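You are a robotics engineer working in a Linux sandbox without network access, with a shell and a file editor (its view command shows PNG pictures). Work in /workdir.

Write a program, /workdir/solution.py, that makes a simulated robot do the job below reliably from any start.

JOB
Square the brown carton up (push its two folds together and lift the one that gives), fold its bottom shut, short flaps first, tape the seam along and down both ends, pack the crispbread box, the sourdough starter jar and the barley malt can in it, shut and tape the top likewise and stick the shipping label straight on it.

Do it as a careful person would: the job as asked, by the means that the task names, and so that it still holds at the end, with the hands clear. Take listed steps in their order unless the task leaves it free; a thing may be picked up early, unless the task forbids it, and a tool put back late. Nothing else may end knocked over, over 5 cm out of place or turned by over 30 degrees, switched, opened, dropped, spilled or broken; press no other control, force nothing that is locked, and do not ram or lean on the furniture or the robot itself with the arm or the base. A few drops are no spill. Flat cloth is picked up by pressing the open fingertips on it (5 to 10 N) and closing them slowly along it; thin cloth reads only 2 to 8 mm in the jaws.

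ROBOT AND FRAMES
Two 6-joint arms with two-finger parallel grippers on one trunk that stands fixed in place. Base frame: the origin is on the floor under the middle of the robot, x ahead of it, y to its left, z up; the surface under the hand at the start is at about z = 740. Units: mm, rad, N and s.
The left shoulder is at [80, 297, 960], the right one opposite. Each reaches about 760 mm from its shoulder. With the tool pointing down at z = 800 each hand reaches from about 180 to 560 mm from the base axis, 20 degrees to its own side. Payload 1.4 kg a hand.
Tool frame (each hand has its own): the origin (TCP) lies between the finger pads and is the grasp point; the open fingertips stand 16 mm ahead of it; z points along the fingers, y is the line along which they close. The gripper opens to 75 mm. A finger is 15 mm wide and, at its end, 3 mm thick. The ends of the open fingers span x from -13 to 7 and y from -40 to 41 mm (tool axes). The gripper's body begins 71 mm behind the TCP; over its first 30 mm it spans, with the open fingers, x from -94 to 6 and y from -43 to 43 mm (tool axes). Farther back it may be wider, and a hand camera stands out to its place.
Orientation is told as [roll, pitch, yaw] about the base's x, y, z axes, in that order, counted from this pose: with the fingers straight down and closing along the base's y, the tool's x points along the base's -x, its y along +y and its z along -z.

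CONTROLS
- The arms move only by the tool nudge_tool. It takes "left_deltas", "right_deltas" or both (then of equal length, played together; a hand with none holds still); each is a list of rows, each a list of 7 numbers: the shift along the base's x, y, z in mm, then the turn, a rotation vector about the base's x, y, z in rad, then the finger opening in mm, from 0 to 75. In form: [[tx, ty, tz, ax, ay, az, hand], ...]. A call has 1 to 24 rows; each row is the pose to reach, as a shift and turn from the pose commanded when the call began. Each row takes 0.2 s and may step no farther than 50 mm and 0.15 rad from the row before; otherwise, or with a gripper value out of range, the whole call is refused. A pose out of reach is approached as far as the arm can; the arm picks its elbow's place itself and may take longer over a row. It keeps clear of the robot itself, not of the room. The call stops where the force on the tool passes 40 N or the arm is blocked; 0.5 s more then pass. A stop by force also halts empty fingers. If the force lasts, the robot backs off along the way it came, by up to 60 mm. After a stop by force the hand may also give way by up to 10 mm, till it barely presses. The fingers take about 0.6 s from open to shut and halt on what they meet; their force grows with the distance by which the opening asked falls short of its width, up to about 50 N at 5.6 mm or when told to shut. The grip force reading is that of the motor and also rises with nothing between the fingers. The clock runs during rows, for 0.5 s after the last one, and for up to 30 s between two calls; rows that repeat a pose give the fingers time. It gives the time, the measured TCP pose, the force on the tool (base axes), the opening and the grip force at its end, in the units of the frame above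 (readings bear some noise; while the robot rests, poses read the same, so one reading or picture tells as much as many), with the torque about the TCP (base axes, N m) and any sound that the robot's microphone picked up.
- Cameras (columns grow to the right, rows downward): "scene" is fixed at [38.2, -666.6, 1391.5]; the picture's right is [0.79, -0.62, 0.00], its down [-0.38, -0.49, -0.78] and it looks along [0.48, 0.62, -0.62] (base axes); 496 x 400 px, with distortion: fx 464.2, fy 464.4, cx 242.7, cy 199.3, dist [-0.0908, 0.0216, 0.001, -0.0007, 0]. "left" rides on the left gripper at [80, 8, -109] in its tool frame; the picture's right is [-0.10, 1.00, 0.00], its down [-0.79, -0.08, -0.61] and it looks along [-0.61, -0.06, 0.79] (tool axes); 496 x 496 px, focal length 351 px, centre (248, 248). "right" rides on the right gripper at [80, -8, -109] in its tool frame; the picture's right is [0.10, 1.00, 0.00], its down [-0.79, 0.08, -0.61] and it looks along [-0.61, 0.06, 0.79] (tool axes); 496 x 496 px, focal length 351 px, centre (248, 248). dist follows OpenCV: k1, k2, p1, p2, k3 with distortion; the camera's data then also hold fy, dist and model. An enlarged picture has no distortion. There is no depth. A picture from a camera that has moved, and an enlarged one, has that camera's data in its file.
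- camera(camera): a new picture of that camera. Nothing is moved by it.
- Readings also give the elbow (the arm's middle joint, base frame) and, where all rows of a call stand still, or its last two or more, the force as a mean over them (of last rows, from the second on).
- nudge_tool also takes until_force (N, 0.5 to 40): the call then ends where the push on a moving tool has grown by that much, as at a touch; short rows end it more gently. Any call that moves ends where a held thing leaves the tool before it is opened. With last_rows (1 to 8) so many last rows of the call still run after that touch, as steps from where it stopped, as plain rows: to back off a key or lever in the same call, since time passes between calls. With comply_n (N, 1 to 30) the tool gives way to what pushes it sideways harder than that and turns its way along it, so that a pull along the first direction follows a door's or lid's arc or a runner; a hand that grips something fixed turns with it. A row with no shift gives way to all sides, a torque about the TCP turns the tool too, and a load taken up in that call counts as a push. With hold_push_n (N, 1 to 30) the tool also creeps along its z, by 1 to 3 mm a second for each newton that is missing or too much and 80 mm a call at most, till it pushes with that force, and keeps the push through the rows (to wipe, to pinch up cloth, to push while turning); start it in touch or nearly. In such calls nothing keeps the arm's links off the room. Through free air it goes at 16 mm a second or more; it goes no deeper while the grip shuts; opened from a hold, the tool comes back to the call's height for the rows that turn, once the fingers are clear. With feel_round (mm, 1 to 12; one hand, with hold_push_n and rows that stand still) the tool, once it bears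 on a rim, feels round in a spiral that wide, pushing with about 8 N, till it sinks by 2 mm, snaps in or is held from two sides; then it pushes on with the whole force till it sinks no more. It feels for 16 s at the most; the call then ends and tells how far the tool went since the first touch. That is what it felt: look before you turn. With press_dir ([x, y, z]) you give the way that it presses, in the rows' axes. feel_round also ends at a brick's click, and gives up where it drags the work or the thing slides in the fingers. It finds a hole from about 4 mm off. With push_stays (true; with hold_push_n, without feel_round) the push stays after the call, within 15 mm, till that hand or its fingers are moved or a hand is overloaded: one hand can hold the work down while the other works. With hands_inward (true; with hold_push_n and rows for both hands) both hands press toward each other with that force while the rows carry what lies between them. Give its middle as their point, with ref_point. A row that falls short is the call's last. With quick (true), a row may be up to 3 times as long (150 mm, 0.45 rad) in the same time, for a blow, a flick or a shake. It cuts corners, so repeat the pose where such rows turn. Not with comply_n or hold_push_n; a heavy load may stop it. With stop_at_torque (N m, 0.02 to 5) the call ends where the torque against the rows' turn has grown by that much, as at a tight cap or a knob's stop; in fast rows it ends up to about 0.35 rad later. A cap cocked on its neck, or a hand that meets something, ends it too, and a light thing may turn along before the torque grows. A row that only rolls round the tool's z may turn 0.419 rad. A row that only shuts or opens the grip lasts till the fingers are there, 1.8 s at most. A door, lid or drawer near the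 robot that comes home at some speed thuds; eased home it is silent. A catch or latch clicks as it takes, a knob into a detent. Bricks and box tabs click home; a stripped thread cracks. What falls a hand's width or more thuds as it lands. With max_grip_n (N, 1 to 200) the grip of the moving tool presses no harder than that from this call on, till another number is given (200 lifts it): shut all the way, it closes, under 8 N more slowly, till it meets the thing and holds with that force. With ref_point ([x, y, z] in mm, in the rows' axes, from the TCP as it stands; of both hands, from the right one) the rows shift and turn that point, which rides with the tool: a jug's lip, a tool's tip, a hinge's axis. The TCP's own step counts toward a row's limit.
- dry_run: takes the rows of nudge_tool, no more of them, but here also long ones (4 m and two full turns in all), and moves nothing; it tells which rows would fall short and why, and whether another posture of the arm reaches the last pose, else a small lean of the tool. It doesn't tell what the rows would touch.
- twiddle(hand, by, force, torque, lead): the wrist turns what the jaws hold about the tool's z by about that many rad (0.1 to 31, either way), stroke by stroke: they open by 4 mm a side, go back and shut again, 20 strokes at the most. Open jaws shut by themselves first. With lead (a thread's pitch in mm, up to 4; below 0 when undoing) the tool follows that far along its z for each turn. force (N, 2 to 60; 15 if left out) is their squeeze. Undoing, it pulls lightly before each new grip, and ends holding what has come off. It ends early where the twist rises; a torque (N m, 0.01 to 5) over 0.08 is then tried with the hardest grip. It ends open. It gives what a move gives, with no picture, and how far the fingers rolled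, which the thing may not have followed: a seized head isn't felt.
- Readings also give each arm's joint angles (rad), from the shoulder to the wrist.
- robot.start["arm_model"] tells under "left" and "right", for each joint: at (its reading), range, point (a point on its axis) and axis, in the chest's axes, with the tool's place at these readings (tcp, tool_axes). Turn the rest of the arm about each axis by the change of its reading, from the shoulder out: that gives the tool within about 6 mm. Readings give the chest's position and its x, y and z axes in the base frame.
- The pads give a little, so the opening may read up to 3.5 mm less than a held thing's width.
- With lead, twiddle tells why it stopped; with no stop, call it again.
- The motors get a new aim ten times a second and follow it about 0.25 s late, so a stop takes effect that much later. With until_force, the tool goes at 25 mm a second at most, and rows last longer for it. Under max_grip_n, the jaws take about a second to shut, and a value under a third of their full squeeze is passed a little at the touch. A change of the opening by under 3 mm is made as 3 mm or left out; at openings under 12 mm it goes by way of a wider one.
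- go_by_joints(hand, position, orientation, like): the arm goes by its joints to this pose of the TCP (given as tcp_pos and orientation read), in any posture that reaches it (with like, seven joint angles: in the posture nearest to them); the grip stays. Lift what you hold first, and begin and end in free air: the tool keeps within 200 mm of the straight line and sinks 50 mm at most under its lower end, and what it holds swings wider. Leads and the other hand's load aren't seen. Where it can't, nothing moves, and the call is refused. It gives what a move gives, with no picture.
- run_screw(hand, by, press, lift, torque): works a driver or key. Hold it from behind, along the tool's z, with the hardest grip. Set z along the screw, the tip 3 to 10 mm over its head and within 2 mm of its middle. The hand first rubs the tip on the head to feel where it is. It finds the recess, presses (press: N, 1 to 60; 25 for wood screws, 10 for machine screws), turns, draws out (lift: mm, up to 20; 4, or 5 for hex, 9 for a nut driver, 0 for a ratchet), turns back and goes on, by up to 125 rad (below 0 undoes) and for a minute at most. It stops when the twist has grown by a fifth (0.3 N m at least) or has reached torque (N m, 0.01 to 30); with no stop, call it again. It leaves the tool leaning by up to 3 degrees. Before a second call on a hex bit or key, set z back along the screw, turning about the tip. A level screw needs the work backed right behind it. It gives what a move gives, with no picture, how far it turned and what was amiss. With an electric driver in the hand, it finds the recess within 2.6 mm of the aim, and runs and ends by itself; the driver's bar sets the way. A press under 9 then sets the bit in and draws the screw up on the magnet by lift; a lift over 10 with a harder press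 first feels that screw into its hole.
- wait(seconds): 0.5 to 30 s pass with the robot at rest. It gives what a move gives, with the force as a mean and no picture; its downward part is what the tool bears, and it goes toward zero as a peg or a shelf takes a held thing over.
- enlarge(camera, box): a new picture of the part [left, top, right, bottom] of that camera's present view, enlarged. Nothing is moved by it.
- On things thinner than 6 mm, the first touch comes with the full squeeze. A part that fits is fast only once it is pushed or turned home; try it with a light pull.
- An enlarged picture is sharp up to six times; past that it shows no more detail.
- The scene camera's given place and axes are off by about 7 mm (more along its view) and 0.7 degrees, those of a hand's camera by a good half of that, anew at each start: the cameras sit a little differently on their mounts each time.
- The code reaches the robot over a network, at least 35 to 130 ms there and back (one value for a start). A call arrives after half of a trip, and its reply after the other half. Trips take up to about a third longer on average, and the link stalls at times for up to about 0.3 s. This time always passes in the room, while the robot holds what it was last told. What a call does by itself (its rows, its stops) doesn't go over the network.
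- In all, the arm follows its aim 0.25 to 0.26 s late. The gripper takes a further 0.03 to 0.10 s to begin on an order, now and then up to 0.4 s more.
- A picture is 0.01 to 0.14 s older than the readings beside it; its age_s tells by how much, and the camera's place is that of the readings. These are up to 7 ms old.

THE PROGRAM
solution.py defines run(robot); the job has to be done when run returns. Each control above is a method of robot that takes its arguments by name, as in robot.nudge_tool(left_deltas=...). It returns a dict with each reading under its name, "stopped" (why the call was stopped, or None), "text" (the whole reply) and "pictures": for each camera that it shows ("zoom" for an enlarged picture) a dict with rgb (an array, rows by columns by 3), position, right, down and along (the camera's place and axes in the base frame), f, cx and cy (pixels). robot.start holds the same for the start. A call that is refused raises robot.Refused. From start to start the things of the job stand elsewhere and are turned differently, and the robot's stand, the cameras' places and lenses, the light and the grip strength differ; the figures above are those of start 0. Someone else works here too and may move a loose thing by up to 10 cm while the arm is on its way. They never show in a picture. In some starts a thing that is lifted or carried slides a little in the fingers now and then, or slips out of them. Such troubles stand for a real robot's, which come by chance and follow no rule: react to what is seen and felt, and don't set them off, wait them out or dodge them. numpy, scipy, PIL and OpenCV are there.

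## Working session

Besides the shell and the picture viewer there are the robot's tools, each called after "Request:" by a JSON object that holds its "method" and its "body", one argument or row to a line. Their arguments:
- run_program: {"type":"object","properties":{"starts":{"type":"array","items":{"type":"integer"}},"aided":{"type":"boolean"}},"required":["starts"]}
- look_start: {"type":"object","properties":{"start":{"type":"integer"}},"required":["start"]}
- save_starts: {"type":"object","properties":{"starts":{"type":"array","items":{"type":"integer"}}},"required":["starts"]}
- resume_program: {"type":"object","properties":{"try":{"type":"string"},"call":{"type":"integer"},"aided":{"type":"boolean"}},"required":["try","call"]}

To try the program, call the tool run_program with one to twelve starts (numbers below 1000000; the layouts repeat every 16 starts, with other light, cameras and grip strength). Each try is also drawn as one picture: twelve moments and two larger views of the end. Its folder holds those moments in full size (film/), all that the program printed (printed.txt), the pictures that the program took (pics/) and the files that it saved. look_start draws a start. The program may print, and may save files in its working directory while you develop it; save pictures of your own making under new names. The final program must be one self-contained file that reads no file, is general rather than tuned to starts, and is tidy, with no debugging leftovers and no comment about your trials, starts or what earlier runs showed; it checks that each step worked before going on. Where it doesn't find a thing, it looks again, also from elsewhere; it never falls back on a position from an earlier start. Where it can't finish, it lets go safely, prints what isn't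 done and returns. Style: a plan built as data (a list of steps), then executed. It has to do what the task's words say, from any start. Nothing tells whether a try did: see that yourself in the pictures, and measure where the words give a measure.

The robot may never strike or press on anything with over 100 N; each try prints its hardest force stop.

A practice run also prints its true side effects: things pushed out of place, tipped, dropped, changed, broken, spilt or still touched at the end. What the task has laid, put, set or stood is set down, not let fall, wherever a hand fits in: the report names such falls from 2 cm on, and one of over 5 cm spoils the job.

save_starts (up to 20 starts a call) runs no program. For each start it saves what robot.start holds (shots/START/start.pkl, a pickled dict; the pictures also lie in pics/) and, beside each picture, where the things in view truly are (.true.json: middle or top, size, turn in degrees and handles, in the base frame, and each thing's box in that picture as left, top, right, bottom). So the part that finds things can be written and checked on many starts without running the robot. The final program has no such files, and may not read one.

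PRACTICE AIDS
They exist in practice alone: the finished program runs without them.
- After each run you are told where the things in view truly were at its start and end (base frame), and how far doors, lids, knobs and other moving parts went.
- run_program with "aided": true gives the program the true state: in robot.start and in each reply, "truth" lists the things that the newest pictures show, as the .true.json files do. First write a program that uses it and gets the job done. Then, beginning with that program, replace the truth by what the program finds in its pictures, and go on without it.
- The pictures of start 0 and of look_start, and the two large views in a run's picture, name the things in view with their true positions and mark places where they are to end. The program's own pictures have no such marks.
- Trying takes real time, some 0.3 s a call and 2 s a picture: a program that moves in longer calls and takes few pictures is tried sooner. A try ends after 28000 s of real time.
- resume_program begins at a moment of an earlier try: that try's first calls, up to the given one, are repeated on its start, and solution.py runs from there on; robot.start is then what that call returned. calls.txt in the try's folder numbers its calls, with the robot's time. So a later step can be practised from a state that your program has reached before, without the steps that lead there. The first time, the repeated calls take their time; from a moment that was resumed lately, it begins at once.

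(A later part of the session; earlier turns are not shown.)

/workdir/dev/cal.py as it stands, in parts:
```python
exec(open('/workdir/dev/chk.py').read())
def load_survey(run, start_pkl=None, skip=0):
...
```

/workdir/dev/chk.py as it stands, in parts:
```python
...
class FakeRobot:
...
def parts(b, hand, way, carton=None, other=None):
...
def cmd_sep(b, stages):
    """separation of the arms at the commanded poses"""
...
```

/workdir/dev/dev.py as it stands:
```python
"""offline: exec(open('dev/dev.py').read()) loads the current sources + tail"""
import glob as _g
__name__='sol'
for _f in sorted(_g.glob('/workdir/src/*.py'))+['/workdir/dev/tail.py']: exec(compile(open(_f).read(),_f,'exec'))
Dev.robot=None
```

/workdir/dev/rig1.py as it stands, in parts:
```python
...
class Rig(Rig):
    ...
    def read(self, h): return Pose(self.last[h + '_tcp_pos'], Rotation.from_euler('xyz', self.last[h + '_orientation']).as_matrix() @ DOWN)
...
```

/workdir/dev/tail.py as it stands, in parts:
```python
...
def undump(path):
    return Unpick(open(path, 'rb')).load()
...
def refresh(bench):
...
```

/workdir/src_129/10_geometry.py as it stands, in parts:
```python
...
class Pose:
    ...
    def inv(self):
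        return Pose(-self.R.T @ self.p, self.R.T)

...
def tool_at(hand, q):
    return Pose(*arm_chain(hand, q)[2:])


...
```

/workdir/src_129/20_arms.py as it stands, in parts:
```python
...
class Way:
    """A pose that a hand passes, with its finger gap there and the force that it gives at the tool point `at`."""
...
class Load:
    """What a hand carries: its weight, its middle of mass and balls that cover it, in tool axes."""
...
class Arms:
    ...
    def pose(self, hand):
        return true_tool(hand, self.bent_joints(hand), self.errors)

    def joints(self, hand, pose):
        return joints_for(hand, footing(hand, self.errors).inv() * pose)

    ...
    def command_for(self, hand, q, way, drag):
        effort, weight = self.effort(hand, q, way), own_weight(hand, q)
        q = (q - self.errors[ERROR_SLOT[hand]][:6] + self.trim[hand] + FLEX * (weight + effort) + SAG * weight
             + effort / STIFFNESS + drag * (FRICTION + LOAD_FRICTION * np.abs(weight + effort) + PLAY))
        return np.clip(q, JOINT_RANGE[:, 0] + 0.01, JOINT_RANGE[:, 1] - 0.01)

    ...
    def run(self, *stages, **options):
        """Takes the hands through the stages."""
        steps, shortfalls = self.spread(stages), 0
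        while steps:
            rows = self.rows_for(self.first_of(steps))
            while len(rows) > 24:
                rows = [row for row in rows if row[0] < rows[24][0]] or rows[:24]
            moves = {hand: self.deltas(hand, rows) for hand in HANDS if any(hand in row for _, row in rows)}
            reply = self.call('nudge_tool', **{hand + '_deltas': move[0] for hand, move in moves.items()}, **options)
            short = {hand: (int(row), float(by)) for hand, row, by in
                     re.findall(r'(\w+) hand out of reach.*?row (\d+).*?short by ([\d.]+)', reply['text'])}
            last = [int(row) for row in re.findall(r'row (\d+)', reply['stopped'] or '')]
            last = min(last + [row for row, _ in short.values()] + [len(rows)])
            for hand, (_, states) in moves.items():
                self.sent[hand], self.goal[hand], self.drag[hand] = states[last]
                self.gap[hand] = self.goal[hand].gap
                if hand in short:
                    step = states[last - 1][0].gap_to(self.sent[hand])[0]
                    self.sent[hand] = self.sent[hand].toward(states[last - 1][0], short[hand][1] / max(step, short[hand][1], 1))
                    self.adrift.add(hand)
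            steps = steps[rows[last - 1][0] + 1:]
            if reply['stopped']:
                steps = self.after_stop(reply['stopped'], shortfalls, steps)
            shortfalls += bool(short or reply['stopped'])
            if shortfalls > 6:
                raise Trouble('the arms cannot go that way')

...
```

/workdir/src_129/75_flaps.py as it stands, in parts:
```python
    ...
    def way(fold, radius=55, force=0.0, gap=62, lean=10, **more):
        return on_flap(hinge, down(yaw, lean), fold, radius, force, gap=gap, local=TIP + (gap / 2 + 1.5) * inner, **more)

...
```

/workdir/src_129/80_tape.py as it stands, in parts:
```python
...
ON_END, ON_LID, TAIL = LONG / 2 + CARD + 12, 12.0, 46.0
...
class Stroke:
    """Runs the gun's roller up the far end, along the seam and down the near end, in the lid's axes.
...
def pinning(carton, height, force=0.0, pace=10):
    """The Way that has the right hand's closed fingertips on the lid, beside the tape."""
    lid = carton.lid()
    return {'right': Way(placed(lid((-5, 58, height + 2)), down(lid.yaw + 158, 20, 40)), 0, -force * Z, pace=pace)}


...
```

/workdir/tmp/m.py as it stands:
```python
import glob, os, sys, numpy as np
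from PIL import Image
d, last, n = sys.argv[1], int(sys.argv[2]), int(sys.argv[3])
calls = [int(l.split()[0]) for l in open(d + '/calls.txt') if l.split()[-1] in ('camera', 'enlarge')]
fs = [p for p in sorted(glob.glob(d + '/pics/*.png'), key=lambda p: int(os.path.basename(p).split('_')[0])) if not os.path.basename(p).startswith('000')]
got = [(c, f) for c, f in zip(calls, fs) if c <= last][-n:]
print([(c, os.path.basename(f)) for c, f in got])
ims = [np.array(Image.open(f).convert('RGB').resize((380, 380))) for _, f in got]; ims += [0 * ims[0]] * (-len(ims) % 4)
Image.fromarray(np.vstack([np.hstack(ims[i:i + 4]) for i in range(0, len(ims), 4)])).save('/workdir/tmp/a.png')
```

View /workdir/runs/130_start174/film.png

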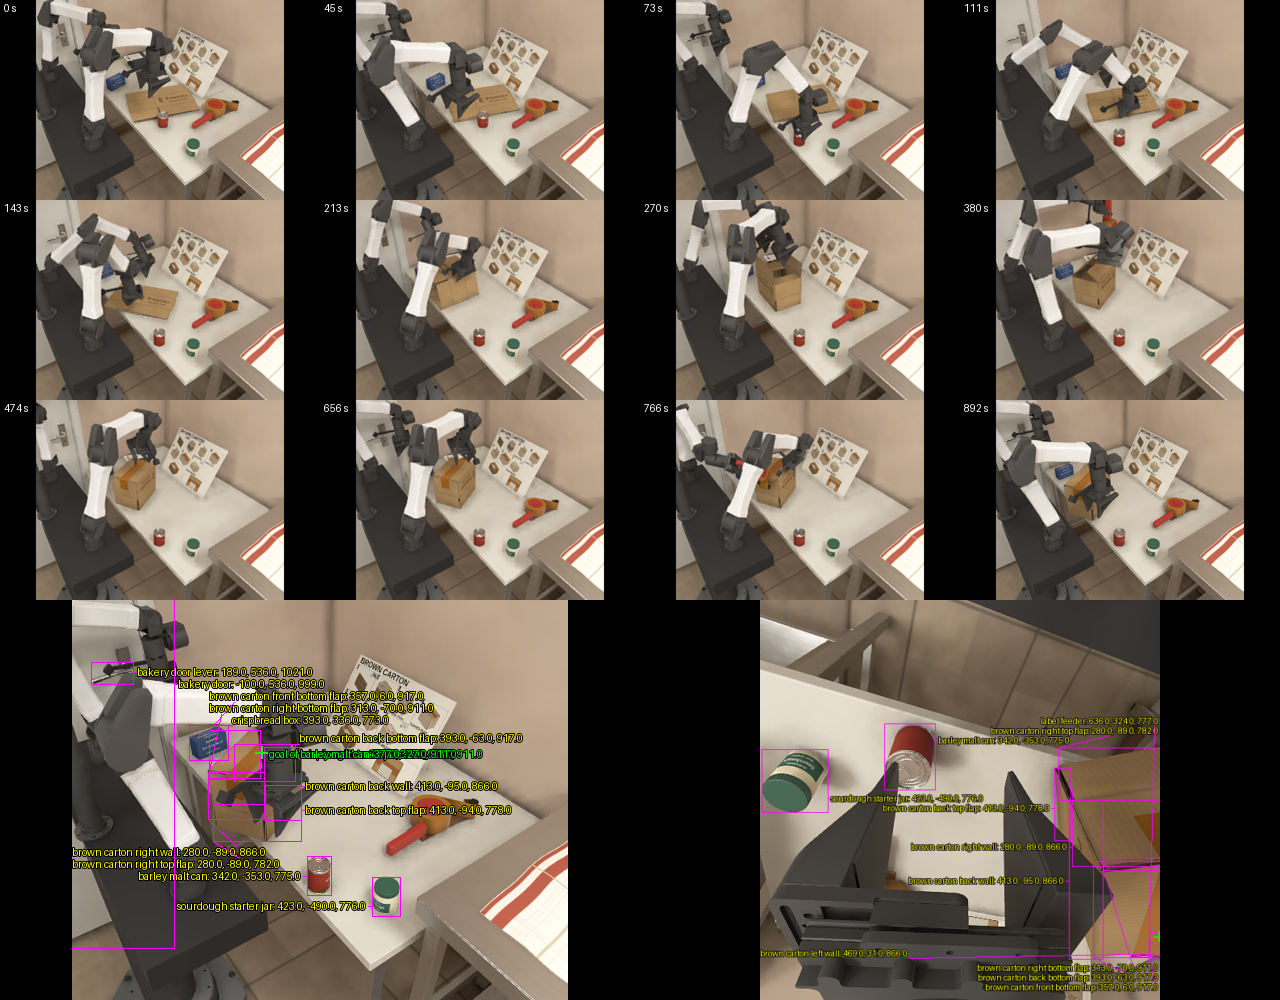

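View /workdir/tmp/b.png

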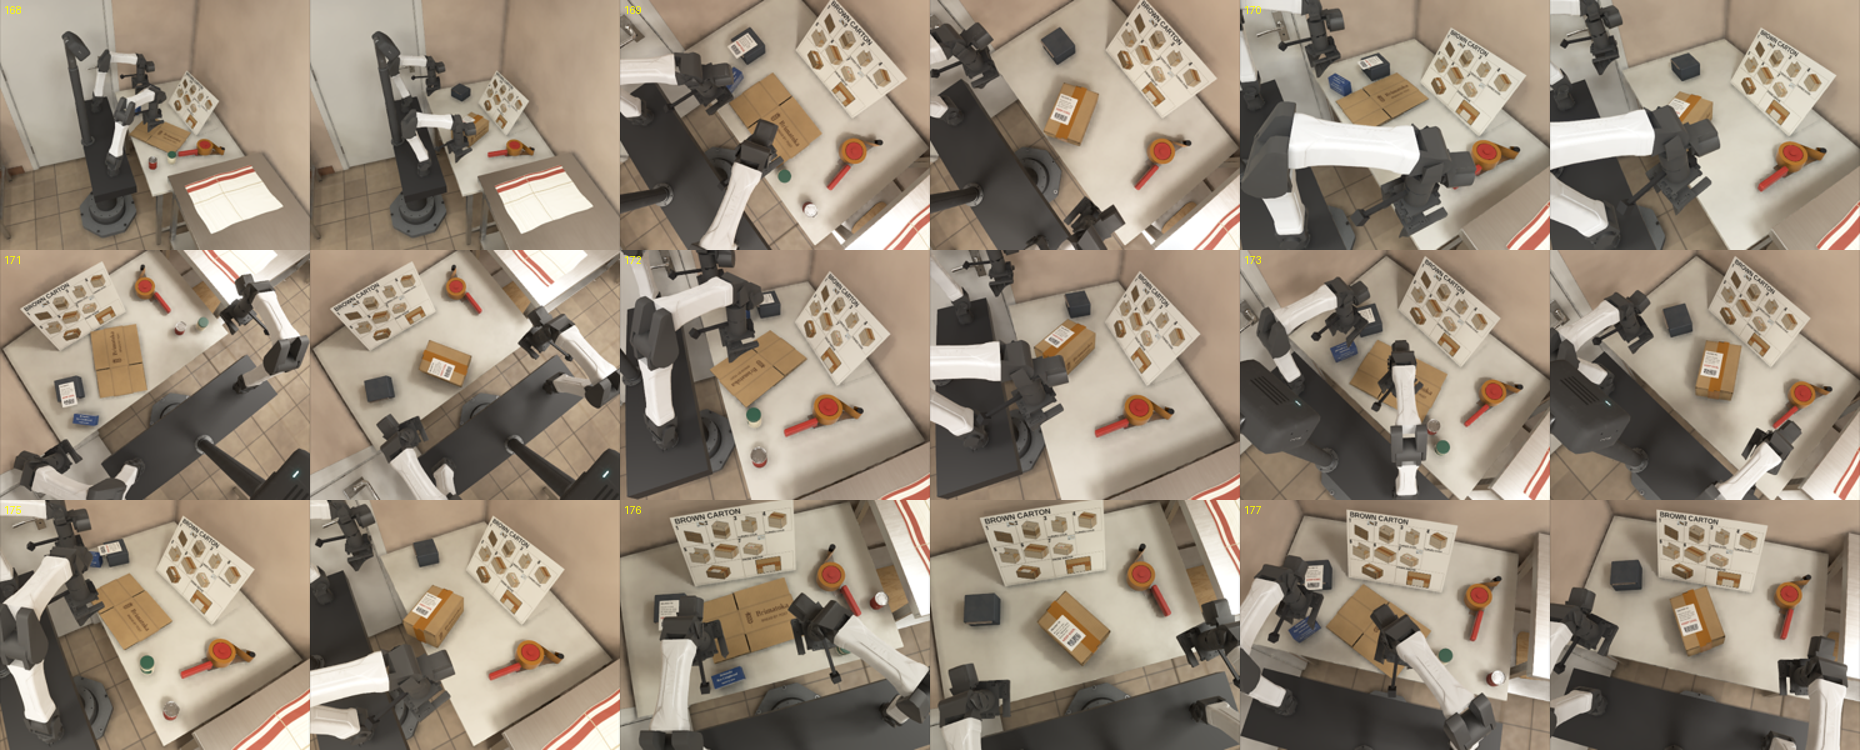

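```bash
cd /workdir && sed -n 150,335p src/20_arms.py; awk '$2>375 && $2<560' runs/130_start174/calls.txt | tr '\n' ';' | sed 's/nudge_tool/n/g; s/ s / /g'
```

```text
        gap = max(self.gap[hand], self.opening(hand)) if gap is None else gap
        return np.vstack([hand_balls(hand, gap), self.load[hand].balls])

    def command_for(self, hand, q, way, drag):
        effort, weight = self.effort(hand, q, way), own_weight(hand, q)
        q = (q - self.errors[ERROR_SLOT[hand]][:6] + self.trim[hand] + FLEX * (weight + effort) + SAG * weight
             + effort / STIFFNESS + drag * (FRICTION + LOAD_FRICTION * np.abs(weight + effort) + PLAY))
        return np.clip(q, JOINT_RANGE[:, 0] + 0.01, JOINT_RANGE[:, 1] - 0.01)

    def spread(self, stages):
        """Cuts stages (each a dict of hand: Way) into short steps."""
        last, gaps, steps = dict(self.goal), dict(self.gap), []
        for stage in stages:
            count = 1
            for hand, way in stage.items():
                shift, angle = last[hand].pose.gap_to(way.pose)
                push = norm(self.give(hand, way) - self.give(hand, Way(way.pose, None, last[hand].force, last[hand].at)))
                count = max(count, math.ceil(max(shift / way.pace, angle / min(0.13, 0.04 + way.pace / 400), push / 22) - 0.01))
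                gaps[hand] = gaps[hand] if way.gap is None else way.gap
            for i in range(count + max(way.rest for way in stage.values())):
                share = min(1.0, (i + 1) / count)
                steps.append({hand: last[hand].toward(way, share, gaps[hand]) for hand, way in stage.items()})
            last.update(stage)
        return steps

    def first_of(self, steps):
        """As many steps as one call takes: a push that grows much within a call would count as a blocked arm.

        So would a load that is taken up in a short call, so a loaded hand is let go on while it travels.
        """
        def allowed(hand, way):
            return 36 + bool(self.load[hand].weight) * self.aim(hand).gap_to(way.pose)[0]

        before = {hand: self.give(hand, self.goal[hand]) for hand in HANDS}
        for count, step in enumerate(steps[1:24], 1):
            if any(norm(self.give(hand, way) - before[hand]) > allowed(hand, way) for hand, way in step.items()):
                return steps[:count]
        return steps[:24]

    def rows_for(self, steps):
        """For each row and each hand that it moves: the pose to command, the Way and the joints' drag."""
        sent, drag, rows = dict(self.sent), dict(self.drag), []
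        joints = {hand: self.joints(hand, self.aim(hand))[0] for hand in HANDS}
        for number, step in enumerate(steps):
            wanted, count = {}, 1
            for hand, way in step.items():
                q, room = self.joints(hand, way.pose)
                if room < -0.2:
                    raise Trouble(f'the {hand} hand cannot reach {way.pose.p.round()}')
                drag[hand] = np.clip(drag[hand] + (q - joints[hand]) / 0.002, -1, 1)
                joints[hand] = q
                wanted[hand] = tool_at(hand, self.command_for(hand, q, way, drag[hand]))
                shift, angle = sent[hand].gap_to(wanted[hand])
                count = max(count, math.ceil(max(shift / 49, angle / 0.147)))
            rows += [(number, {hand: (sent[hand].toward(wanted[hand], (i + 1) / count), step[hand], drag[hand])
                               for hand in step}) for i in range(count)]
            sent.update(wanted)
        return rows

    def deltas(self, hand, rows):
        """The hand's rows for the robot, and its state after each of them."""
        sent, way = self.sent[hand], self.goal[hand]
        states = [(sent, Way(way.pose, self.gap[hand], way.force, way.at), self.drag[hand])]
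        for _, row in rows:
            states.append(row.get(hand, states[-1]))
        return [[*map(float, pose.p - sent.p), *map(float, rotvec(pose.R @ sent.R.T)), float(way.gap)]
                for pose, way, _ in states[1:]], states

    def run(self, *stages, **options):
        """Takes the hands through the stages."""
        steps, shortfalls = self.spread(stages), 0
        while steps:
            rows = self.rows_for(self.first_of(steps))
            while len(rows) > 24:
                rows = [row for row in rows if row[0] < rows[24][0]] or rows[:24]
            moves = {hand: self.deltas(hand, rows) for hand in HANDS if any(hand in row for _, row in rows)}
            reply = self.call('nudge_tool', **{hand + '_deltas': move[0] for hand, move in moves.items()}, **options)
            short = {hand: (int(row), float(by)) for hand, row, by in
                     re.findall(r'(\w+) hand out of reach.*?row (\d+).*?short by ([\d.]+)', reply['text'])}
            last = [int(row) for row in re.findall(r'row (\d+)', reply['stopped'] or '')]
            last = min(last + [row for row, _ in short.values()] + [len(rows)])
            for hand, (_, states) in moves.items():
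                self.sent[hand], self.goal[hand], self.drag[hand] = states[last]
                self.gap[hand] = self.goal[hand].gap
                if hand in short:
                    step = states[last - 1][0].gap_to(self.sent[hand])[0]
                    self.sent[hand] = self.sent[hand].toward(states[last - 1][0], short[hand][1] / max(step, short[hand][1], 1))
                    self.adrift.add(hand)
            steps = steps[rows[last - 1][0] + 1:]
            if reply['stopped']:
                steps = self.after_stop(reply['stopped'], shortfalls, steps)
            shortfalls += bool(short or reply['stopped'])
            if shortfalls > 6:
                raise Trouble('the arms cannot go that way')

    def after_stop(self, reason, shortfalls, steps):
        """A stop leaves both hands commanded to where they are. Gives the steps that take them back to their goals and on.

        Card that leaves the fingers is no trouble, nor is an arm that lags for a while. A push that makes it lag is eased.
        """
        goals = dict(self.goal)
        for hand in HANDS:
            self.take_stock(hand)
        self.adrift.update(HANDS)
        loaded = any(self.load[hand].weight and f'{hand} hand' in reason for hand in HANDS)
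        pushing = [hand for hand in HANDS if norm(goals[hand].force) > 10 and f'{hand} hand' in reason and 'blocked' in reason]
        lagging = 'blocked' in reason and 'on something' not in reason
        if not ('left the tool' in reason and not loaded or 'blocked' in reason and shortfalls < (4 if pushing or lagging else 1)):
            raise Trouble(reason.split(';')[0])
        if lagging and steps:
            goals = {hand: way for hand, way in goals.items() if not (self.load[hand].weight and hand in steps[0])}
        goals, *steps = [{hand: Way(way.pose, way.gap, way.force * (0.9 if hand in pushing else 1), way.at, way.pace, way.rest)
                          for hand, way in step.items()} for step in [goals] + steps]
        return self.spread([goals]) + steps

    def grip(self, hands, gap, width=0.0, force=FULL_GRIP):
        """Sets the fingers, and waits till they are there, have met something that wide or stand still."""
        limit = {'max_grip_n': force} if any(self.most_grip[hand] != force for hand in hands) else {}
        self.most_grip.update(dict.fromkeys(hands, force))
        for _ in range(5):
            before = {hand: self.opening(hand) for hand in hands}
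            self.run({hand: Way(way.pose, gap, way.force, way.at, rest=2) for hand, way in self.goal.items() if hand in hands}, **limit)
            if all(abs(self.opening(hand) - gap) < width + 2 or abs(self.opening(hand) - before[hand]) < 0.5 for hand in hands):
                break

    def ease_off(self):
        """Ends all pushes, and draws the hands a little away from where they work."""
        for hand in sorted(HANDS, key=lambda hand: self.load[hand].weight):
            pose, along = self.pose(hand), self.pose(hand).R[:, 2]
            self.run({hand: Way(pose, pace=15, rest=1)})
            if self.load[hand].balls.size:
                shifts = [100 * Z, 50 * Z]
            else:
                shifts = [35 * Z - 60 * along, -60 * along, 40 * Z, -25 * along]
                if self.opening(hand) > self.gap[hand] + 1.5:
                    self.grip([hand], min(75.0, self.opening(hand) + 35))
            reachable = [pose.shifted(shift) for shift in shifts if self.room(hand, pose.shifted(shift)) > 0.03]
            self.run(*[{hand: Way(away, pace=12)} for away in reachable[:1]])

    def settle(self, *hands):
        """In free air: takes out the error that the joints' friction has left."""
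        for _ in range(2):
            hands = [hand for hand in hands if self.miss(hand) > 2]
            for hand in hands:
                miss = self.joints(hand, self.aim(hand))[0] - self.joints(hand, self.pose(hand))[0]
                miss = np.where(np.abs(miss) > 0.0025, miss, 0).clip(-0.02, 0.02)
                self.trim[hand] = self.trim[hand] + np.where(miss * self.drag[hand] < 0, miss / 2, miss)
                self.drag[hand] = np.where(miss, np.sign(miss), self.drag[hand])
            if hands:
                self.run({hand: Way(self.aim(hand), rest=1) for hand in hands})

    def regain(self):
        """In free air: makes sure again of the commanded pose after rows that fell short."""
        for hand in sorted(self.adrift):
            self.take_stock(hand)
            pose = self.sent[hand]
            try:
                self.call('go_by_joints', hand=hand, position=list(map(float, pose.p)),
                          orientation=list(map(float, Rotation.from_matrix(pose.R @ DOWN).as_euler('xyz'))),
                          like=list(map(float, self.reply[hand + '_joint angles'])))
            except self.robot.Refused:
                continue
            self.adrift.discard(hand)


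# ---------------------------------------------------------------- free ways through the room

BODY = [(Pose((45, 0, 780)), vec(115, 425, 88)), (Pose((30, 0, 880)), vec(70, 400, 25))] \
    + [(Pose(FOOT[hand]), vec(62, 62, 60)) for hand in HANDS]
HOME = {hand: Pose((235, 325 * SIDE[hand], 965), down(-12 * SIDE[hand], 3)) for hand in HANDS}


def block(pose, low, high):
    """A box as its middle's pose and its half sizes."""
    return pose * Pose((vec(*low) + high) / 2), (vec(*high) - low) / 2


def off_block(middles, radii, pose, half):
    out = np.abs(pose.inv()(middles)) - half
    return (np.linalg.norm(np.maximum(out, 0), axis=-1) + np.minimum(out.max(-1), 0) - radii).min(-1)


def off_balls(middles, radii, others, other_radii):
    apart = np.linalg.norm(middles[..., :, None, :] - others[..., None, :, :], axis=-1)
    return (apart - radii[:, None] - other_radii).min((-1, -2))

217 380.4 n;218 385.5 n;219 385.6 camera;220 385.7 enlarge;221 385.9 camera;222 386.1 enlarge;223 388.0 n;224 389.1 n;225 390.4 n;226 391.9 n;227 392.7 n;228 393.6 n;229 396.8 n;230 400.9 n;231 401.9 n;232 403.3 n;233 406.4 n;234 407.2 n;235 408.0 n;236 408.8 n;237 409.6 n;238 410.4 n;239 411.2 n;240 412.6 n;241 414.2 n;242 417.9 n;243 423.4 n;244 424.8 n;245 428.7 n;246 430.3 n;247 431.1 n;248 431.9 n;249 432.7 n;250 433.5 n;251 434.7 n;252 438.4 n;253 440.4 n;254 443.6 n;255 444.4 n;256 445.2 n;257 446.0 n;258 446.8 n;259 447.6 n;260 448.4 n;261 449.2 n;262 450.0 n;263 450.8 n;264 451.6 n;265 452.5 n;266 453.3 n;267 454.1 n;268 454.9 n;269 455.7 n;270 457.7 n;271 458.7 n;272 461.1 n;273 462.0 go_by_joints;274 465.9 n;275 466.0 camera;276 466.1 enlarge;277 467.6 n;278 474.1 n;279 479.5 n;280 482.3 n;281 482.4 camera;282 482.5 enlarge;283 482.8 camera;284 482.9 enlarge;285 484.7 n;286 485.7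 n;287 486.9 n;288 487.9 n;289 488.7 n;290 489.5 n;291 492.7 n;292 496.8 n;293 497.8 n;294 499.2 n;295 502.2 n;296 503.0 n;297 503.8 n;298 504.6 n;299 505.4 n;300 506.2 n;301 507.1 n;302 508.5 n;303 510.1 n;304 513.9 n;305 519.3 n;306 520.9 n;307 524.8 n;308 526.4 n;309 527.2 n;310 528.0 n;311 528.8 n;312 529.6 n;313 530.8 n;314 534.5 n;315 536.5 n;316 540.0 n;317 540.8 n;318 541.6 n;319 542.6 n;320 543.4 n;321 544.2 n;322 545.0 n;323 546.0 n;324 546.8 n;325 547.6 n;326 548.4 n;327 549.2 n;328 550.0 n;329 550.8 n;330 551.6 n;331 552.5 n;332 553.3 n;333 554.1 n;334 554.9 n;335 555.7 n;336 556.6 n;337 557.4 n;338 558.2 n;339 559.0 n;340 559.8 n;
```

```bash
cd /workdir && for r in 130_start175 130_start176; do awk '$2>300 && $2<480' runs/$r/calls.txt | tr '\n' ';' | sed 's/nudge_tool/n/g; s/ s / /g'; echo; echo; done; grep -n "def approach" -A22 src/*.py; grep -n "def at_site" -B2 -A32 src/*.py | cut -d- -f3-
```

```text
171 300.1 n;172 306.5 n;173 311.5 n;174 311.6 camera;175 311.6 enlarge;176 311.9 camera;177 311.9 enlarge;178 313.8 n;179 314.8 n;180 315.9 n;181 317.4 n;182 318.1 n;183 318.9 n;184 322.2 n;185 326.2 n;186 327.2 n;187 328.6 n;188 331.3 n;189 332.1 n;190 332.9 n;191 333.6 n;192 334.4 n;193 335.1 n;194 335.9 n;195 337.4 n;196 338.9 n;197 342.6 n;198 348.1 n;199 349.4 n;200 353.3 n;201 354.9 n;202 355.7 n;203 356.6 n;204 357.4 n;205 358.3 n;206 359.5 n;207 363.1 n;208 365.1 n;209 368.3 n;210 369.1 n;211 369.9 n;212 370.7 n;213 371.4 n;214 373.1 n;215 376.8 n;216 380.1 n;217 386.1 n;218 386.1 camera;219 386.2 camera;220 386.2 enlarge;221 389.1 n;222 390.6 n;223 391.4 n;224 392.2 n;225 392.9 n;226 394.3 n;227 395.9 n;228 401.4 n;229 403.6 n;230 409.2 n;231 410.8 n;232 410.8 camera;233 410.9 enlarge;234 412.5 n;235 413.9 n;236 415.0 n;237 415.8 n;238 416.9 n;239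 418.5 n;240 418.6 camera;241 418.6 enlarge;242 423.2 n;243 423.2 camera;244 423.3 camera;245 423.4 enlarge;246 425.1 n;247 430.6 n;248 430.7 camera;249 430.7 camera;250 430.8 enlarge;251 432.5 n;252 433.4 n;253 439.0 n;254 444.5 n;255 448.7 n;256 450.1 n;257 456.0 n;258 456.1 camera;259 456.1 camera;260 456.2 enlarge;261 460.1 n;262 465.3 n;263 465.3 camera;264 465.4 camera;265 465.5 enlarge;266 469.8 n;267 472.6 n;268 478.3 n;

172 301.2 n;173 303.8 n;174 305.2 n;175 310.7 n;176 313.3 n;177 313.3 camera;178 313.4 camera;179 313.5 enlarge;180 316.4 n;181 317.4 n;182 318.4 n;183 319.9 n;184 320.7 n;185 321.5 n;186 322.3 n;187 323.8 n;188 325.4 n;189 333.8 n;190 339.4 n;191 339.4 camera;192 339.5 enlarge;193 339.8 camera;194 339.9 enlarge;195 341.7 n;196 342.7 n;197 344.0 n;198 345.4 n;199 346.2 n;200 347.0 n;201 350.2 n;202 354.2 n;203 355.2 n;204 356.6 n;205 359.4 n;206 360.3 n;207 361.1 n;208 361.8 n;209 362.6 n;210 363.4 n;211 364.2 n;212 365.5 n;213 366.9 n;214 370.6 n;215 376.0 n;216 377.4 n;217 381.3 n;218 382.9 n;219 383.6 n;220 384.4 n;221 385.1 n;222 385.9 n;223 387.1 n;224 390.7 n;225 392.7 n;226 395.9 n;227 396.6 n;228 397.4 n;229 398.2 n;230 398.9 n;231 400.5 n;232 404.5 n;233 408.0 n;234 413.9 n;235 414.0 camera;236 414.1 camera;237 414.1 enlarge;238 417.1 n;239 418.7 n;240 419.4 n;241 420.2 n;242 421.0 n;243 422.4 n;244 423.9 n;245 429.4 n;246 431.8 n;247 437.4 n;248 440.0 n;249 440.1 camera;250 440.2 enlarge;251 441.8 n;252 443.8 n;253 445.1 n;254 446.3 n;255 447.9 n;256 447.9 camera;257 448.0 enlarge;258 453.6 n;259 453.6 camera;260 453.7 camera;261 453.8 enlarge;262 455.5 n;263 461.2 n;264 461.2 camera;265 461.3 camera;266 461.4 enlarge;267 463.0 n;268 463.8 n;269 469.2 n;270 474.6 n;271 478.8 n;

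src/70_carton.py:47:def approach(bench, plan, name='carton', leeway=35.0):
src/70_carton.py-48-    """Brings the hands to the first stage of a plan made for a thing, and makes sure that it is still there."""
src/70_carton.py-49-    for _ in range(4):
src/70_carton.py-50-        thing = bench.things[name]
src/70_carton.py-51-        stages = plan(thing)
src/70_carton.py-52-        if any(Router(bench.arms, []).clearance(hand, joints_for(hand, way.pose)[0], gap=way.gap) < -8
src/70_carton.py-53-               for stage in stages for hand, way in stage.items()):
src/70_carton.py-54-            raise Trouble(f'the {name} is too near the robot')
src/70_carton.py-55-        bench.go(stages[0])
src/70_carton.py-56-        cameras = [hand for hand in stages[0] if not bench.arms.load[hand].weight]
src/70_carton.py-57-        shift, angle = bench.look(thing, cameras).pose.gap_to(thing.pose)
src/70_carton.py-58-        if shift + 100 * angle > leeway:
src/70_carton.py-59-            break
src/70_carton.py-60-        if shift + 100 * angle < 12:
src/70_carton.py-61-            return plan(bench.things[name])
src/70_carton.py-62-    raise Trouble(f'the {name} does not stay put')
src/70_carton.py-63-
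src/70_carton.py-64-
src/70_carton.py-65-def lay_ready(bench):
src/70_carton.py-66-    """Slides the flat carton to the site, with a fold toward each hand."""
src/70_carton.py-67-    for _ in range(6):
src/70_carton.py-68-        if bench.inspect().fold > HALF_OPEN or lies_ready(bench.carton, bench.flat_site):
src/70_carton.py-69-            return


src/70_carton.py:266:def at_site(bench, seam=SEAM):
    goal, exact = site_for(bench, seam), bench.carton.standing and seam == SEAM
    shift = (bench.carton.pose.p - goal.p) * (1, 1 if bench.carton.standing else 0.25, 0)
    return norm(shift) < (25 if exact else 35) and bench.carton.pose.gap_to(goal)[1] < (0.11 if exact else 0.22)


def bring_round(bench, seam=SEAM):
    """Brings the carton to the site, with its long walls on the bearing `seam`, unless it is there."""
    for _ in range(4):
        if at_site(bench, seam):
            return
        carton, goal = bench.carton, site_for(bench, seam)
        can_pinch = carton.standing and carton.upper_flaps[LONG_WALLS].max() < 20
        if can_pinch and max(abs(hold_on(carton)[0] - 90), seam) > 50:
            hand, *hold = max(itertools.product(HANDS, LONG_WALLS, (-70, -35, 0, 35, 70), (0, 180), (15, 28, 42)), key=lambda choice: min(
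                40.0, bench.ease(swivelling(carton, goal, *choice), ['carton'])) - 0.03 * abs(choice[2]))
            bench.go({OTHER[hand]: HOME[OTHER[hand]]})
            stages = approach(bench, lambda seen: swivelling(seen, goal, hand, *hold))
        else:
            lean = max((30, 20, 42, 10), key=lambda slant: min(25.0, bench.ease(sliding(carton, goal, slant), ['carton'])))
            stages = approach(bench, lambda seen: sliding(seen, goal, lean))
        bench.arms.run(*stages[1:])
        bench.inspect(bench.carton.moved(goal).doubting(fold=5))
    raise Trouble('the carton does not come round')
```

```bash
cd /workdir && rm -f tmp/a.png; python3 tmp/m.py runs/130_start174 284 12; grep -l "out of reach" runs/1[01]*/log.txt 2>/dev/null | wc -l; grep -h "out of reach" runs/1[012]*/log.txt 2>/dev/null | sed 's/[0-9.]\+/N/g' | cut -c1-260 | sort | uniq -c | sort -rn | head -8
```

```text
[(206, '241_right.png'), (207, '242_zoom.png'), (219, '255_right.png'), (220, '256_zoom.png'), (221, '257_right.png'), (222, '258_zoom.png'), (275, '314_right.png'), (276, '315_zoom.png'), (281, '321_right.png'), (282, '322_zoom.png'), (283, '323_right.png'), (284, '324_zoom.png')]
5
     51   [N] >> right hand out of reach, approached as far as the arm can: row N (row N: the arm would meet the other arm; short by N mm and N rad)
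      8   [N] >> right hand out of reach, approached as far as the arm can: row N (row N: the arm would meet the robot's body; short by N mm and N rad)
      8   [N] >> left hand out of reach, approached as far as the arm can: row N (row N: the arm would meet the other arm; short by N mm and N rad)
      1   [N] >> left hand out of reach, approached as far as the arm can: row N (row N: the arm is stretched; short by N mm and N rad)
```

View /workdir/tmp/a.png

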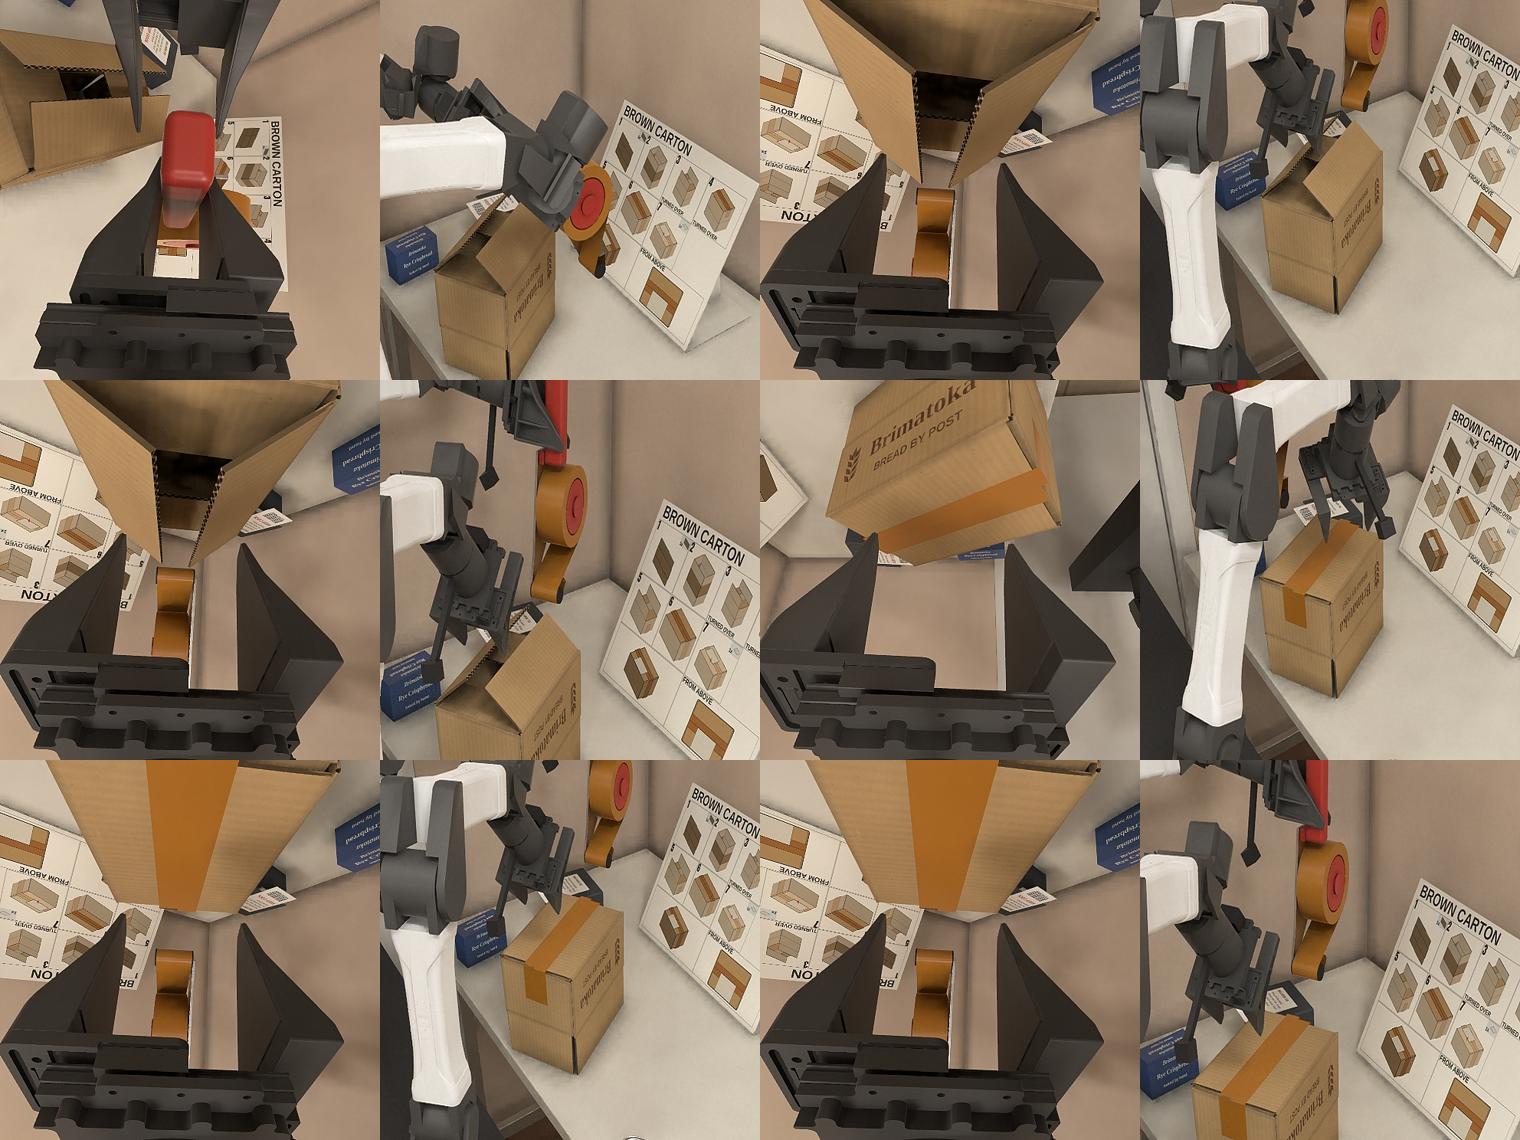

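```bash
cd /workdir && for f in $(grep -l "left hand out of reach" runs/*/log.txt | tail -8); do echo $f; awk '/^== step/{s=$0} /left hand out of reach/{print "   ", substr(s,1,70), "|", substr($0, index($0,"(row"))}' $f | cut -c1-170 | head -6; done; ls -d runs/*/step9.pkl | tail -4; cat > tmp/c3.py <<'EOF'
exec(open('/workdir/dev/chk.py').read())
import sys
for f in sorted(glob.glob('/workdir/runs/1[01]*/step8.pkl'))[-3:] + sorted(glob.glob('/workdir/runs/1[01]*/step18.pkl'))[-2:]:
    try:
        Dev.robot = FakeRobot(); b, Dev.n, Dev.truth = undump(f); refresh(b); s = Stroke(b)
    except Exception as e: print(f, repr(e)); continue
    c = b.carton; print(f, c.pose.p.round(), s.gun.inv().p.round())
    pin = pinning(c, 0, 18)['right']
    for st in ((103, ON_LID, 0.8, 5.5), (ON_END + 12, -14), (ON_END, -17, -5.5), (ON_END, -TAIL, -5.5), (ON_END + 15, -TAIL), (ON_END + 40, 0), (ON_END + 45, 75)):
        w = s.way(*st); q = b.arms.command_for('left', b.arms.joints('left', w.pose)[0], w, np.zeros(6)); w2 = Way(tool_at('left', q), 20)
        load = b.arms.load['left']; b.arms.load['left'] = Load()
        p = parts(b, 'left', w2, None, None); sep = cmd_sep(b, [{'left': w2, 'right': pin}]); b.arms.load['left'] = load
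        print('  ', st[:2], 'room %.2f body %.0f' % (p[0], p[3]), 'sep', sep, np.round(q, 2))
EOF
python3 tmp/c3.py 2>&1 | tail -44
```

```text
runs/065_start4/log.txt
    == step 22 after call 341 clock 577.7 real 108 fold the top flaps | (row 2: the arm would meet the other arm; short by 4.0 mm and 0.017 rad)
    == step 22 after call 341 clock 577.7 real 108 fold the top flaps | (row 1: the arm would meet the other arm; short by 6.0 mm and 0.017 rad)
runs/077_start4/log.txt
    == step 55 after call 495 clock 840.8 real 0 leaflet | (row 5: joint 4 at its end (1 is at the shoulder); short by 3.0 mm and 0.017 rad)
    == step 55 after call 495 clock 840.8 real 0 leaflet | (row 1: joint 4 at its end (1 is at the shoulder); short by 12.0 mm and 0.035 rad)
    == step 55 after call 495 clock 840.8 real 0 leaflet | (row 1: joint 4 at its end (1 is at the shoulder); short by 19.0 mm and 0.07 rad)
    == step 55 after call 495 clock 840.8 real 0 leaflet | (row 1: joint 4 at its end (1 is at the shoulder); short by 27.0 mm and 0.087 rad)
    == step 55 after call 495 clock 840.8 real 0 leaflet | (row 1: joint 4 at its end (1 is at the shoulder); short by 35.0 mm and 0.122 rad)
    == step 55 after call 495 clock 840.8 real 0 leaflet | (row 1: joint 4 at its end (1 is at the shoulder); short by 20.0 mm and 0.07 rad)
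runs/079_start4/log.txt
    == step 58 after call 522 clock 869.2 real 0 lay | (row 13: the arm would meet the other arm; short by 3.0 mm and 0.017 rad)
    == step 58 after call 522 clock 869.2 real 0 lay | (row 1: the arm would meet the other arm; short by 8.0 mm and 0.035 rad)
    == step 58 after call 522 clock 869.2 real 0 lay | (row 1: the arm would meet the other arm; short by 13.0 mm and 0.052 rad)
    == step 58 after call 522 clock 869.2 real 0 lay | (row 1: the arm would meet the other arm; short by 19.0 mm and 0.07 rad)
    == step 58 after call 522 clock 869.2 real 0 lay | (row 1: the arm would meet the other arm; short by 23.0 mm and 0.105 rad)
    == step 58 after call 522 clock 869.2 real 0 lay | (row 1: the arm would meet the other arm; short by 28.0 mm and 0.122 rad)
runs/083_start1/log.txt
    == step 9 after call 159 clock 292.1 real 552 tape the bottom | (row 5: the arm would meet the other arm; short by 10.0 mm and 0.017 rad)
    == step 9 after call 159 clock 292.1 real 552 tape the bottom | (row 1: the arm would meet the other arm; short by 25.0 mm and 0.052 rad)
    == step 9 after call 159 clock 292.1 real 552 tape the bottom | (row 1: the arm would meet the other arm; short by 40.0 mm and 0.087 rad)
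    == step 9 after call 159 clock 292.1 real 552 tape the bottom | (row 1: the arm would meet the other arm; short by 26.0 mm and 0.052 rad)
    == step 9 after call 159 clock 292.1 real 552 tape the bottom | (row 1: the arm would meet the other arm; short by 33.0 mm and 0.052 rad)
    == step 9 after call 159 clock 292.1 real 552 tape the bottom | (row 1: the arm would meet the other arm; short by 39.0 mm and 0.052 rad)
runs/083_start3/log.txt
    == step 9 after call 161 clock 296.8 real 553 tape the bottom | (row 5: the arm would meet the other arm; short by 10.0 mm and 0.017 rad)
    == step 9 after call 161 clock 296.8 real 553 tape the bottom | (row 1: the arm would meet the other arm; short by 24.0 mm and 0.052 rad)
    == step 9 after call 161 clock 296.8 real 553 tape the bottom | (row 1: the arm would meet the other arm; short by 38.0 mm and 0.087 rad)
    == step 9 after call 161 clock 296.8 real 553 tape the bottom | (row 1: the arm would meet the other arm; short by 25.0 mm and 0.052 rad)
    == step 9 after call 161 clock 296.8 real 553 tape the bottom | (row 1: the arm would meet the other arm; short by 30.0 mm and 0.052 rad)
    == step 9 after call 161 clock 296.8 real 553 tape the bottom | (row 1: the arm would meet the other arm; short by 36.0 mm and 0.052 rad)
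runs/100_start27/log.txt
    == step 9 after call 263 clock 441.2 real 855 put the tape gun back af | (row 1: the arm would meet the other arm; short by 28.0 mm and 0.07 rad)
    == step 9 after call 263 clock 441.2 real 855 put the tape gun back af | (row 4: the arm would meet the other arm; short by 20.0 mm and 0.052 rad)
runs/100_start30/log.txt
    == step 9 after call 327 clock 537.6 real 1004 put the tape gun back a | (row 1: the arm would meet the other arm; short by 29.0 mm and 0.052 rad)
    == step 9 after call 327 clock 537.6 real 1004 put the tape gun back a | (row 1: the arm would meet the other arm; short by 43.0 mm and 0.087 rad)
    == step 9 after call 327 clock 537.6 real 1004 put the tape gun back a | (row 1: the arm would meet the other arm; short by 43.0 mm and 0.087 rad)
    == step 9 after call 327 clock 537.6 real 1004 put the tape gun back a | (row 1: the arm would meet the other arm; short by 17.0 mm and 0.052 rad)
    == step 9 after call 327 clock 537.6 real 1004 put the tape gun back a | (row 1: the arm would meet the other arm; short by 8.0 mm and 0.052 rad)
    == step 9 after call 327 clock 537.6 real 1004 put the tape gun back a | (row 1: the arm would meet the other arm; short by 6.0 mm and 0.052 rad)
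runs/108_start109/log.txt
    == step 50 after call 215 clock 380.9 real 0 probe | (row 1: the arm is stretched; short by 16.0 mm and 0.0 rad)
runs/121_start130/step9.pkl
runs/121_start135/step9.pkl
runs/124_start112/step9.pkl
runs/124_start115/step9.pkl
/workdir/runs/112_start119/step8.pkl [448.  32. 866.] [-46. -18.   1.]
   (103, 12.0) room 0.81 body 180 sep [76] [ 1.2 -0.2  2.2 -0.3  1.9 -0.6]
   (137.5, -14) room 0.77 body 172 sep [63] [ 1.4 -0.2  2.3 -0.6  2.1 -0.7]
   (125.5, -17) room 0.73 body 177 sep [83] [ 1.4 -0.1  2.3 -0.6  2.2 -0.9]
   (125.5, -46.0) room 0.65 body 152 sep [87] [ 1.4 -0.1  2.4 -0.7  2.2 -0.9]
   (140.5, -46.0) room 0.69 body 147 sep [67] [ 1.4 -0.1  2.4 -0.7  2.1 -0.7]
   (165.5, 0) room 0.88 body 179 sep [65] [ 1.4 -0.2  2.2 -0.4  2.  -0.6]
   (170.5, 75) room 1.09 body 179 sep [105] [ 1.4 -0.2  1.9 -0.1  2.  -0.6]
/workdir/runs/112_start124/step8.pkl [452.  34. 866.] [-45. -18.  -1.]
   (103, 12.0) room 0.80 body 180 sep [73] [ 1.2 -0.2  2.2 -0.3  1.9 -0.6]
   (137.5, -14) room 0.76 body 169 sep [67] [ 1.4 -0.2  2.3 -0.6  2.1 -0.7]
   (125.5, -17) room 0.72 body 175 sep [83] [ 1.4 -0.2  2.3 -0.6  2.2 -0.9]
   (125.5, -46.0) room 0.64 body 149 sep [88] [ 1.4 -0.1  2.4 -0.7  2.2 -0.9]
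   (140.5, -46.0) room 0.68 body 144 sep [71] [ 1.4 -0.1  2.4 -0.7  2.1 -0.7]
   (165.5, 0) room 0.87 body 179 sep [66] [ 1.4 -0.2  2.2 -0.4  2.  -0.5]
   (170.5, 75) room 1.08 body 179 sep [95] [ 1.4 -0.2  1.9 -0.1  2.  -0.5]
/workdir/runs/112_start125/step8.pkl [449.  30. 866.] [-47. -18.   0.]
   (103, 12.0) room 0.83 body 180 sep [59] [ 1.2 -0.2  2.2 -0.3  1.9 -0.6]
   (137.5, -14) room 0.80 body 175 sep [53] [ 1.4 -0.1  2.2 -0.6  2.1 -0.8]
   (125.5, -17) room 0.76 body 176 sep [69] [ 1.4 -0.1  2.3 -0.6  2.2 -0.9]
   (125.5, -46.0) room 0.68 body 156 sep [76] [ 1.4 -0.1  2.4 -0.8  2.2 -0.9]
   (140.5, -46.0) room 0.72 body 150 sep [57] [ 1.4 -0.1  2.3 -0.7  2.1 -0.7]
   (165.5, 0) room 0.90 body 179 sep [53] [ 1.4 -0.2  2.1 -0.4  2.1 -0.6]
   (170.5, 75) room 1.06 body 180 sep [92] [ 1.4 -0.2  1.9 -0.1  2.  -0.6]
/workdir/runs/112_start124/step18.pkl [457.  32. 792.] [-49. -18.   0.]
   (103, 12.0) room 0.61 body 121 sep [73] [ 1.2 -0.1  2.4 -0.6  1.9 -0.6]
   (137.5, -14) room 0.61 body 108 sep [68] [ 1.4  0.   2.5 -0.9  2.1 -0.7]
   (125.5, -17) room 0.57 body 112 sep [84] [ 1.4  0.1  2.5 -0.9  2.2 -0.9]
   (125.5, -46.0) room 0.44 body 87 sep [94] [ 1.4  0.2  2.5 -1.1  2.2 -0.9]
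   (140.5, -46.0) room 0.47 body 80 sep [79] [ 1.4  0.1  2.5 -1.1  2.1 -0.7]
   (165.5, 0) room 0.68 body 126 sep [60] [ 1.4 -0.1  2.4 -0.7  2.  -0.5]
   (170.5, 75) room 0.91 body 179 sep [59] [ 1.4 -0.2  2.1 -0.4  2.  -0.5]
/workdir/runs/112_start125/step18.pkl [452.  34. 792.] [-46. -18.   1.]
   (103, 12.0) room 0.61 body 126 sep [64] [ 1.2 -0.1  2.4 -0.7  1.9 -0.6]
   (137.5, -14) room 0.59 body 112 sep [60] [ 1.4  0.   2.4 -0.9  2.1 -0.8]
   (125.5, -17) room 0.57 body 115 sep [75] [ 1.4  0.1  2.5 -1.   2.2 -0.9]
   (125.5, -46.0) room 0.42 body 87 sep [85] [ 1.4  0.2  2.5 -1.1  2.2 -0.9]
   (140.5, -46.0) room 0.44 body 83 sep [70] [ 1.4  0.1  2.5 -1.1  2.1 -0.7]
   (165.5, 0) room 0.68 body 129 sep [51] [ 1.4 -0.1  2.4 -0.8  2.  -0.6]
   (170.5, 75) room 0.91 body 179 sep [54] [ 1.4 -0.2  2.1 -0.4  2.  -0.6]
```

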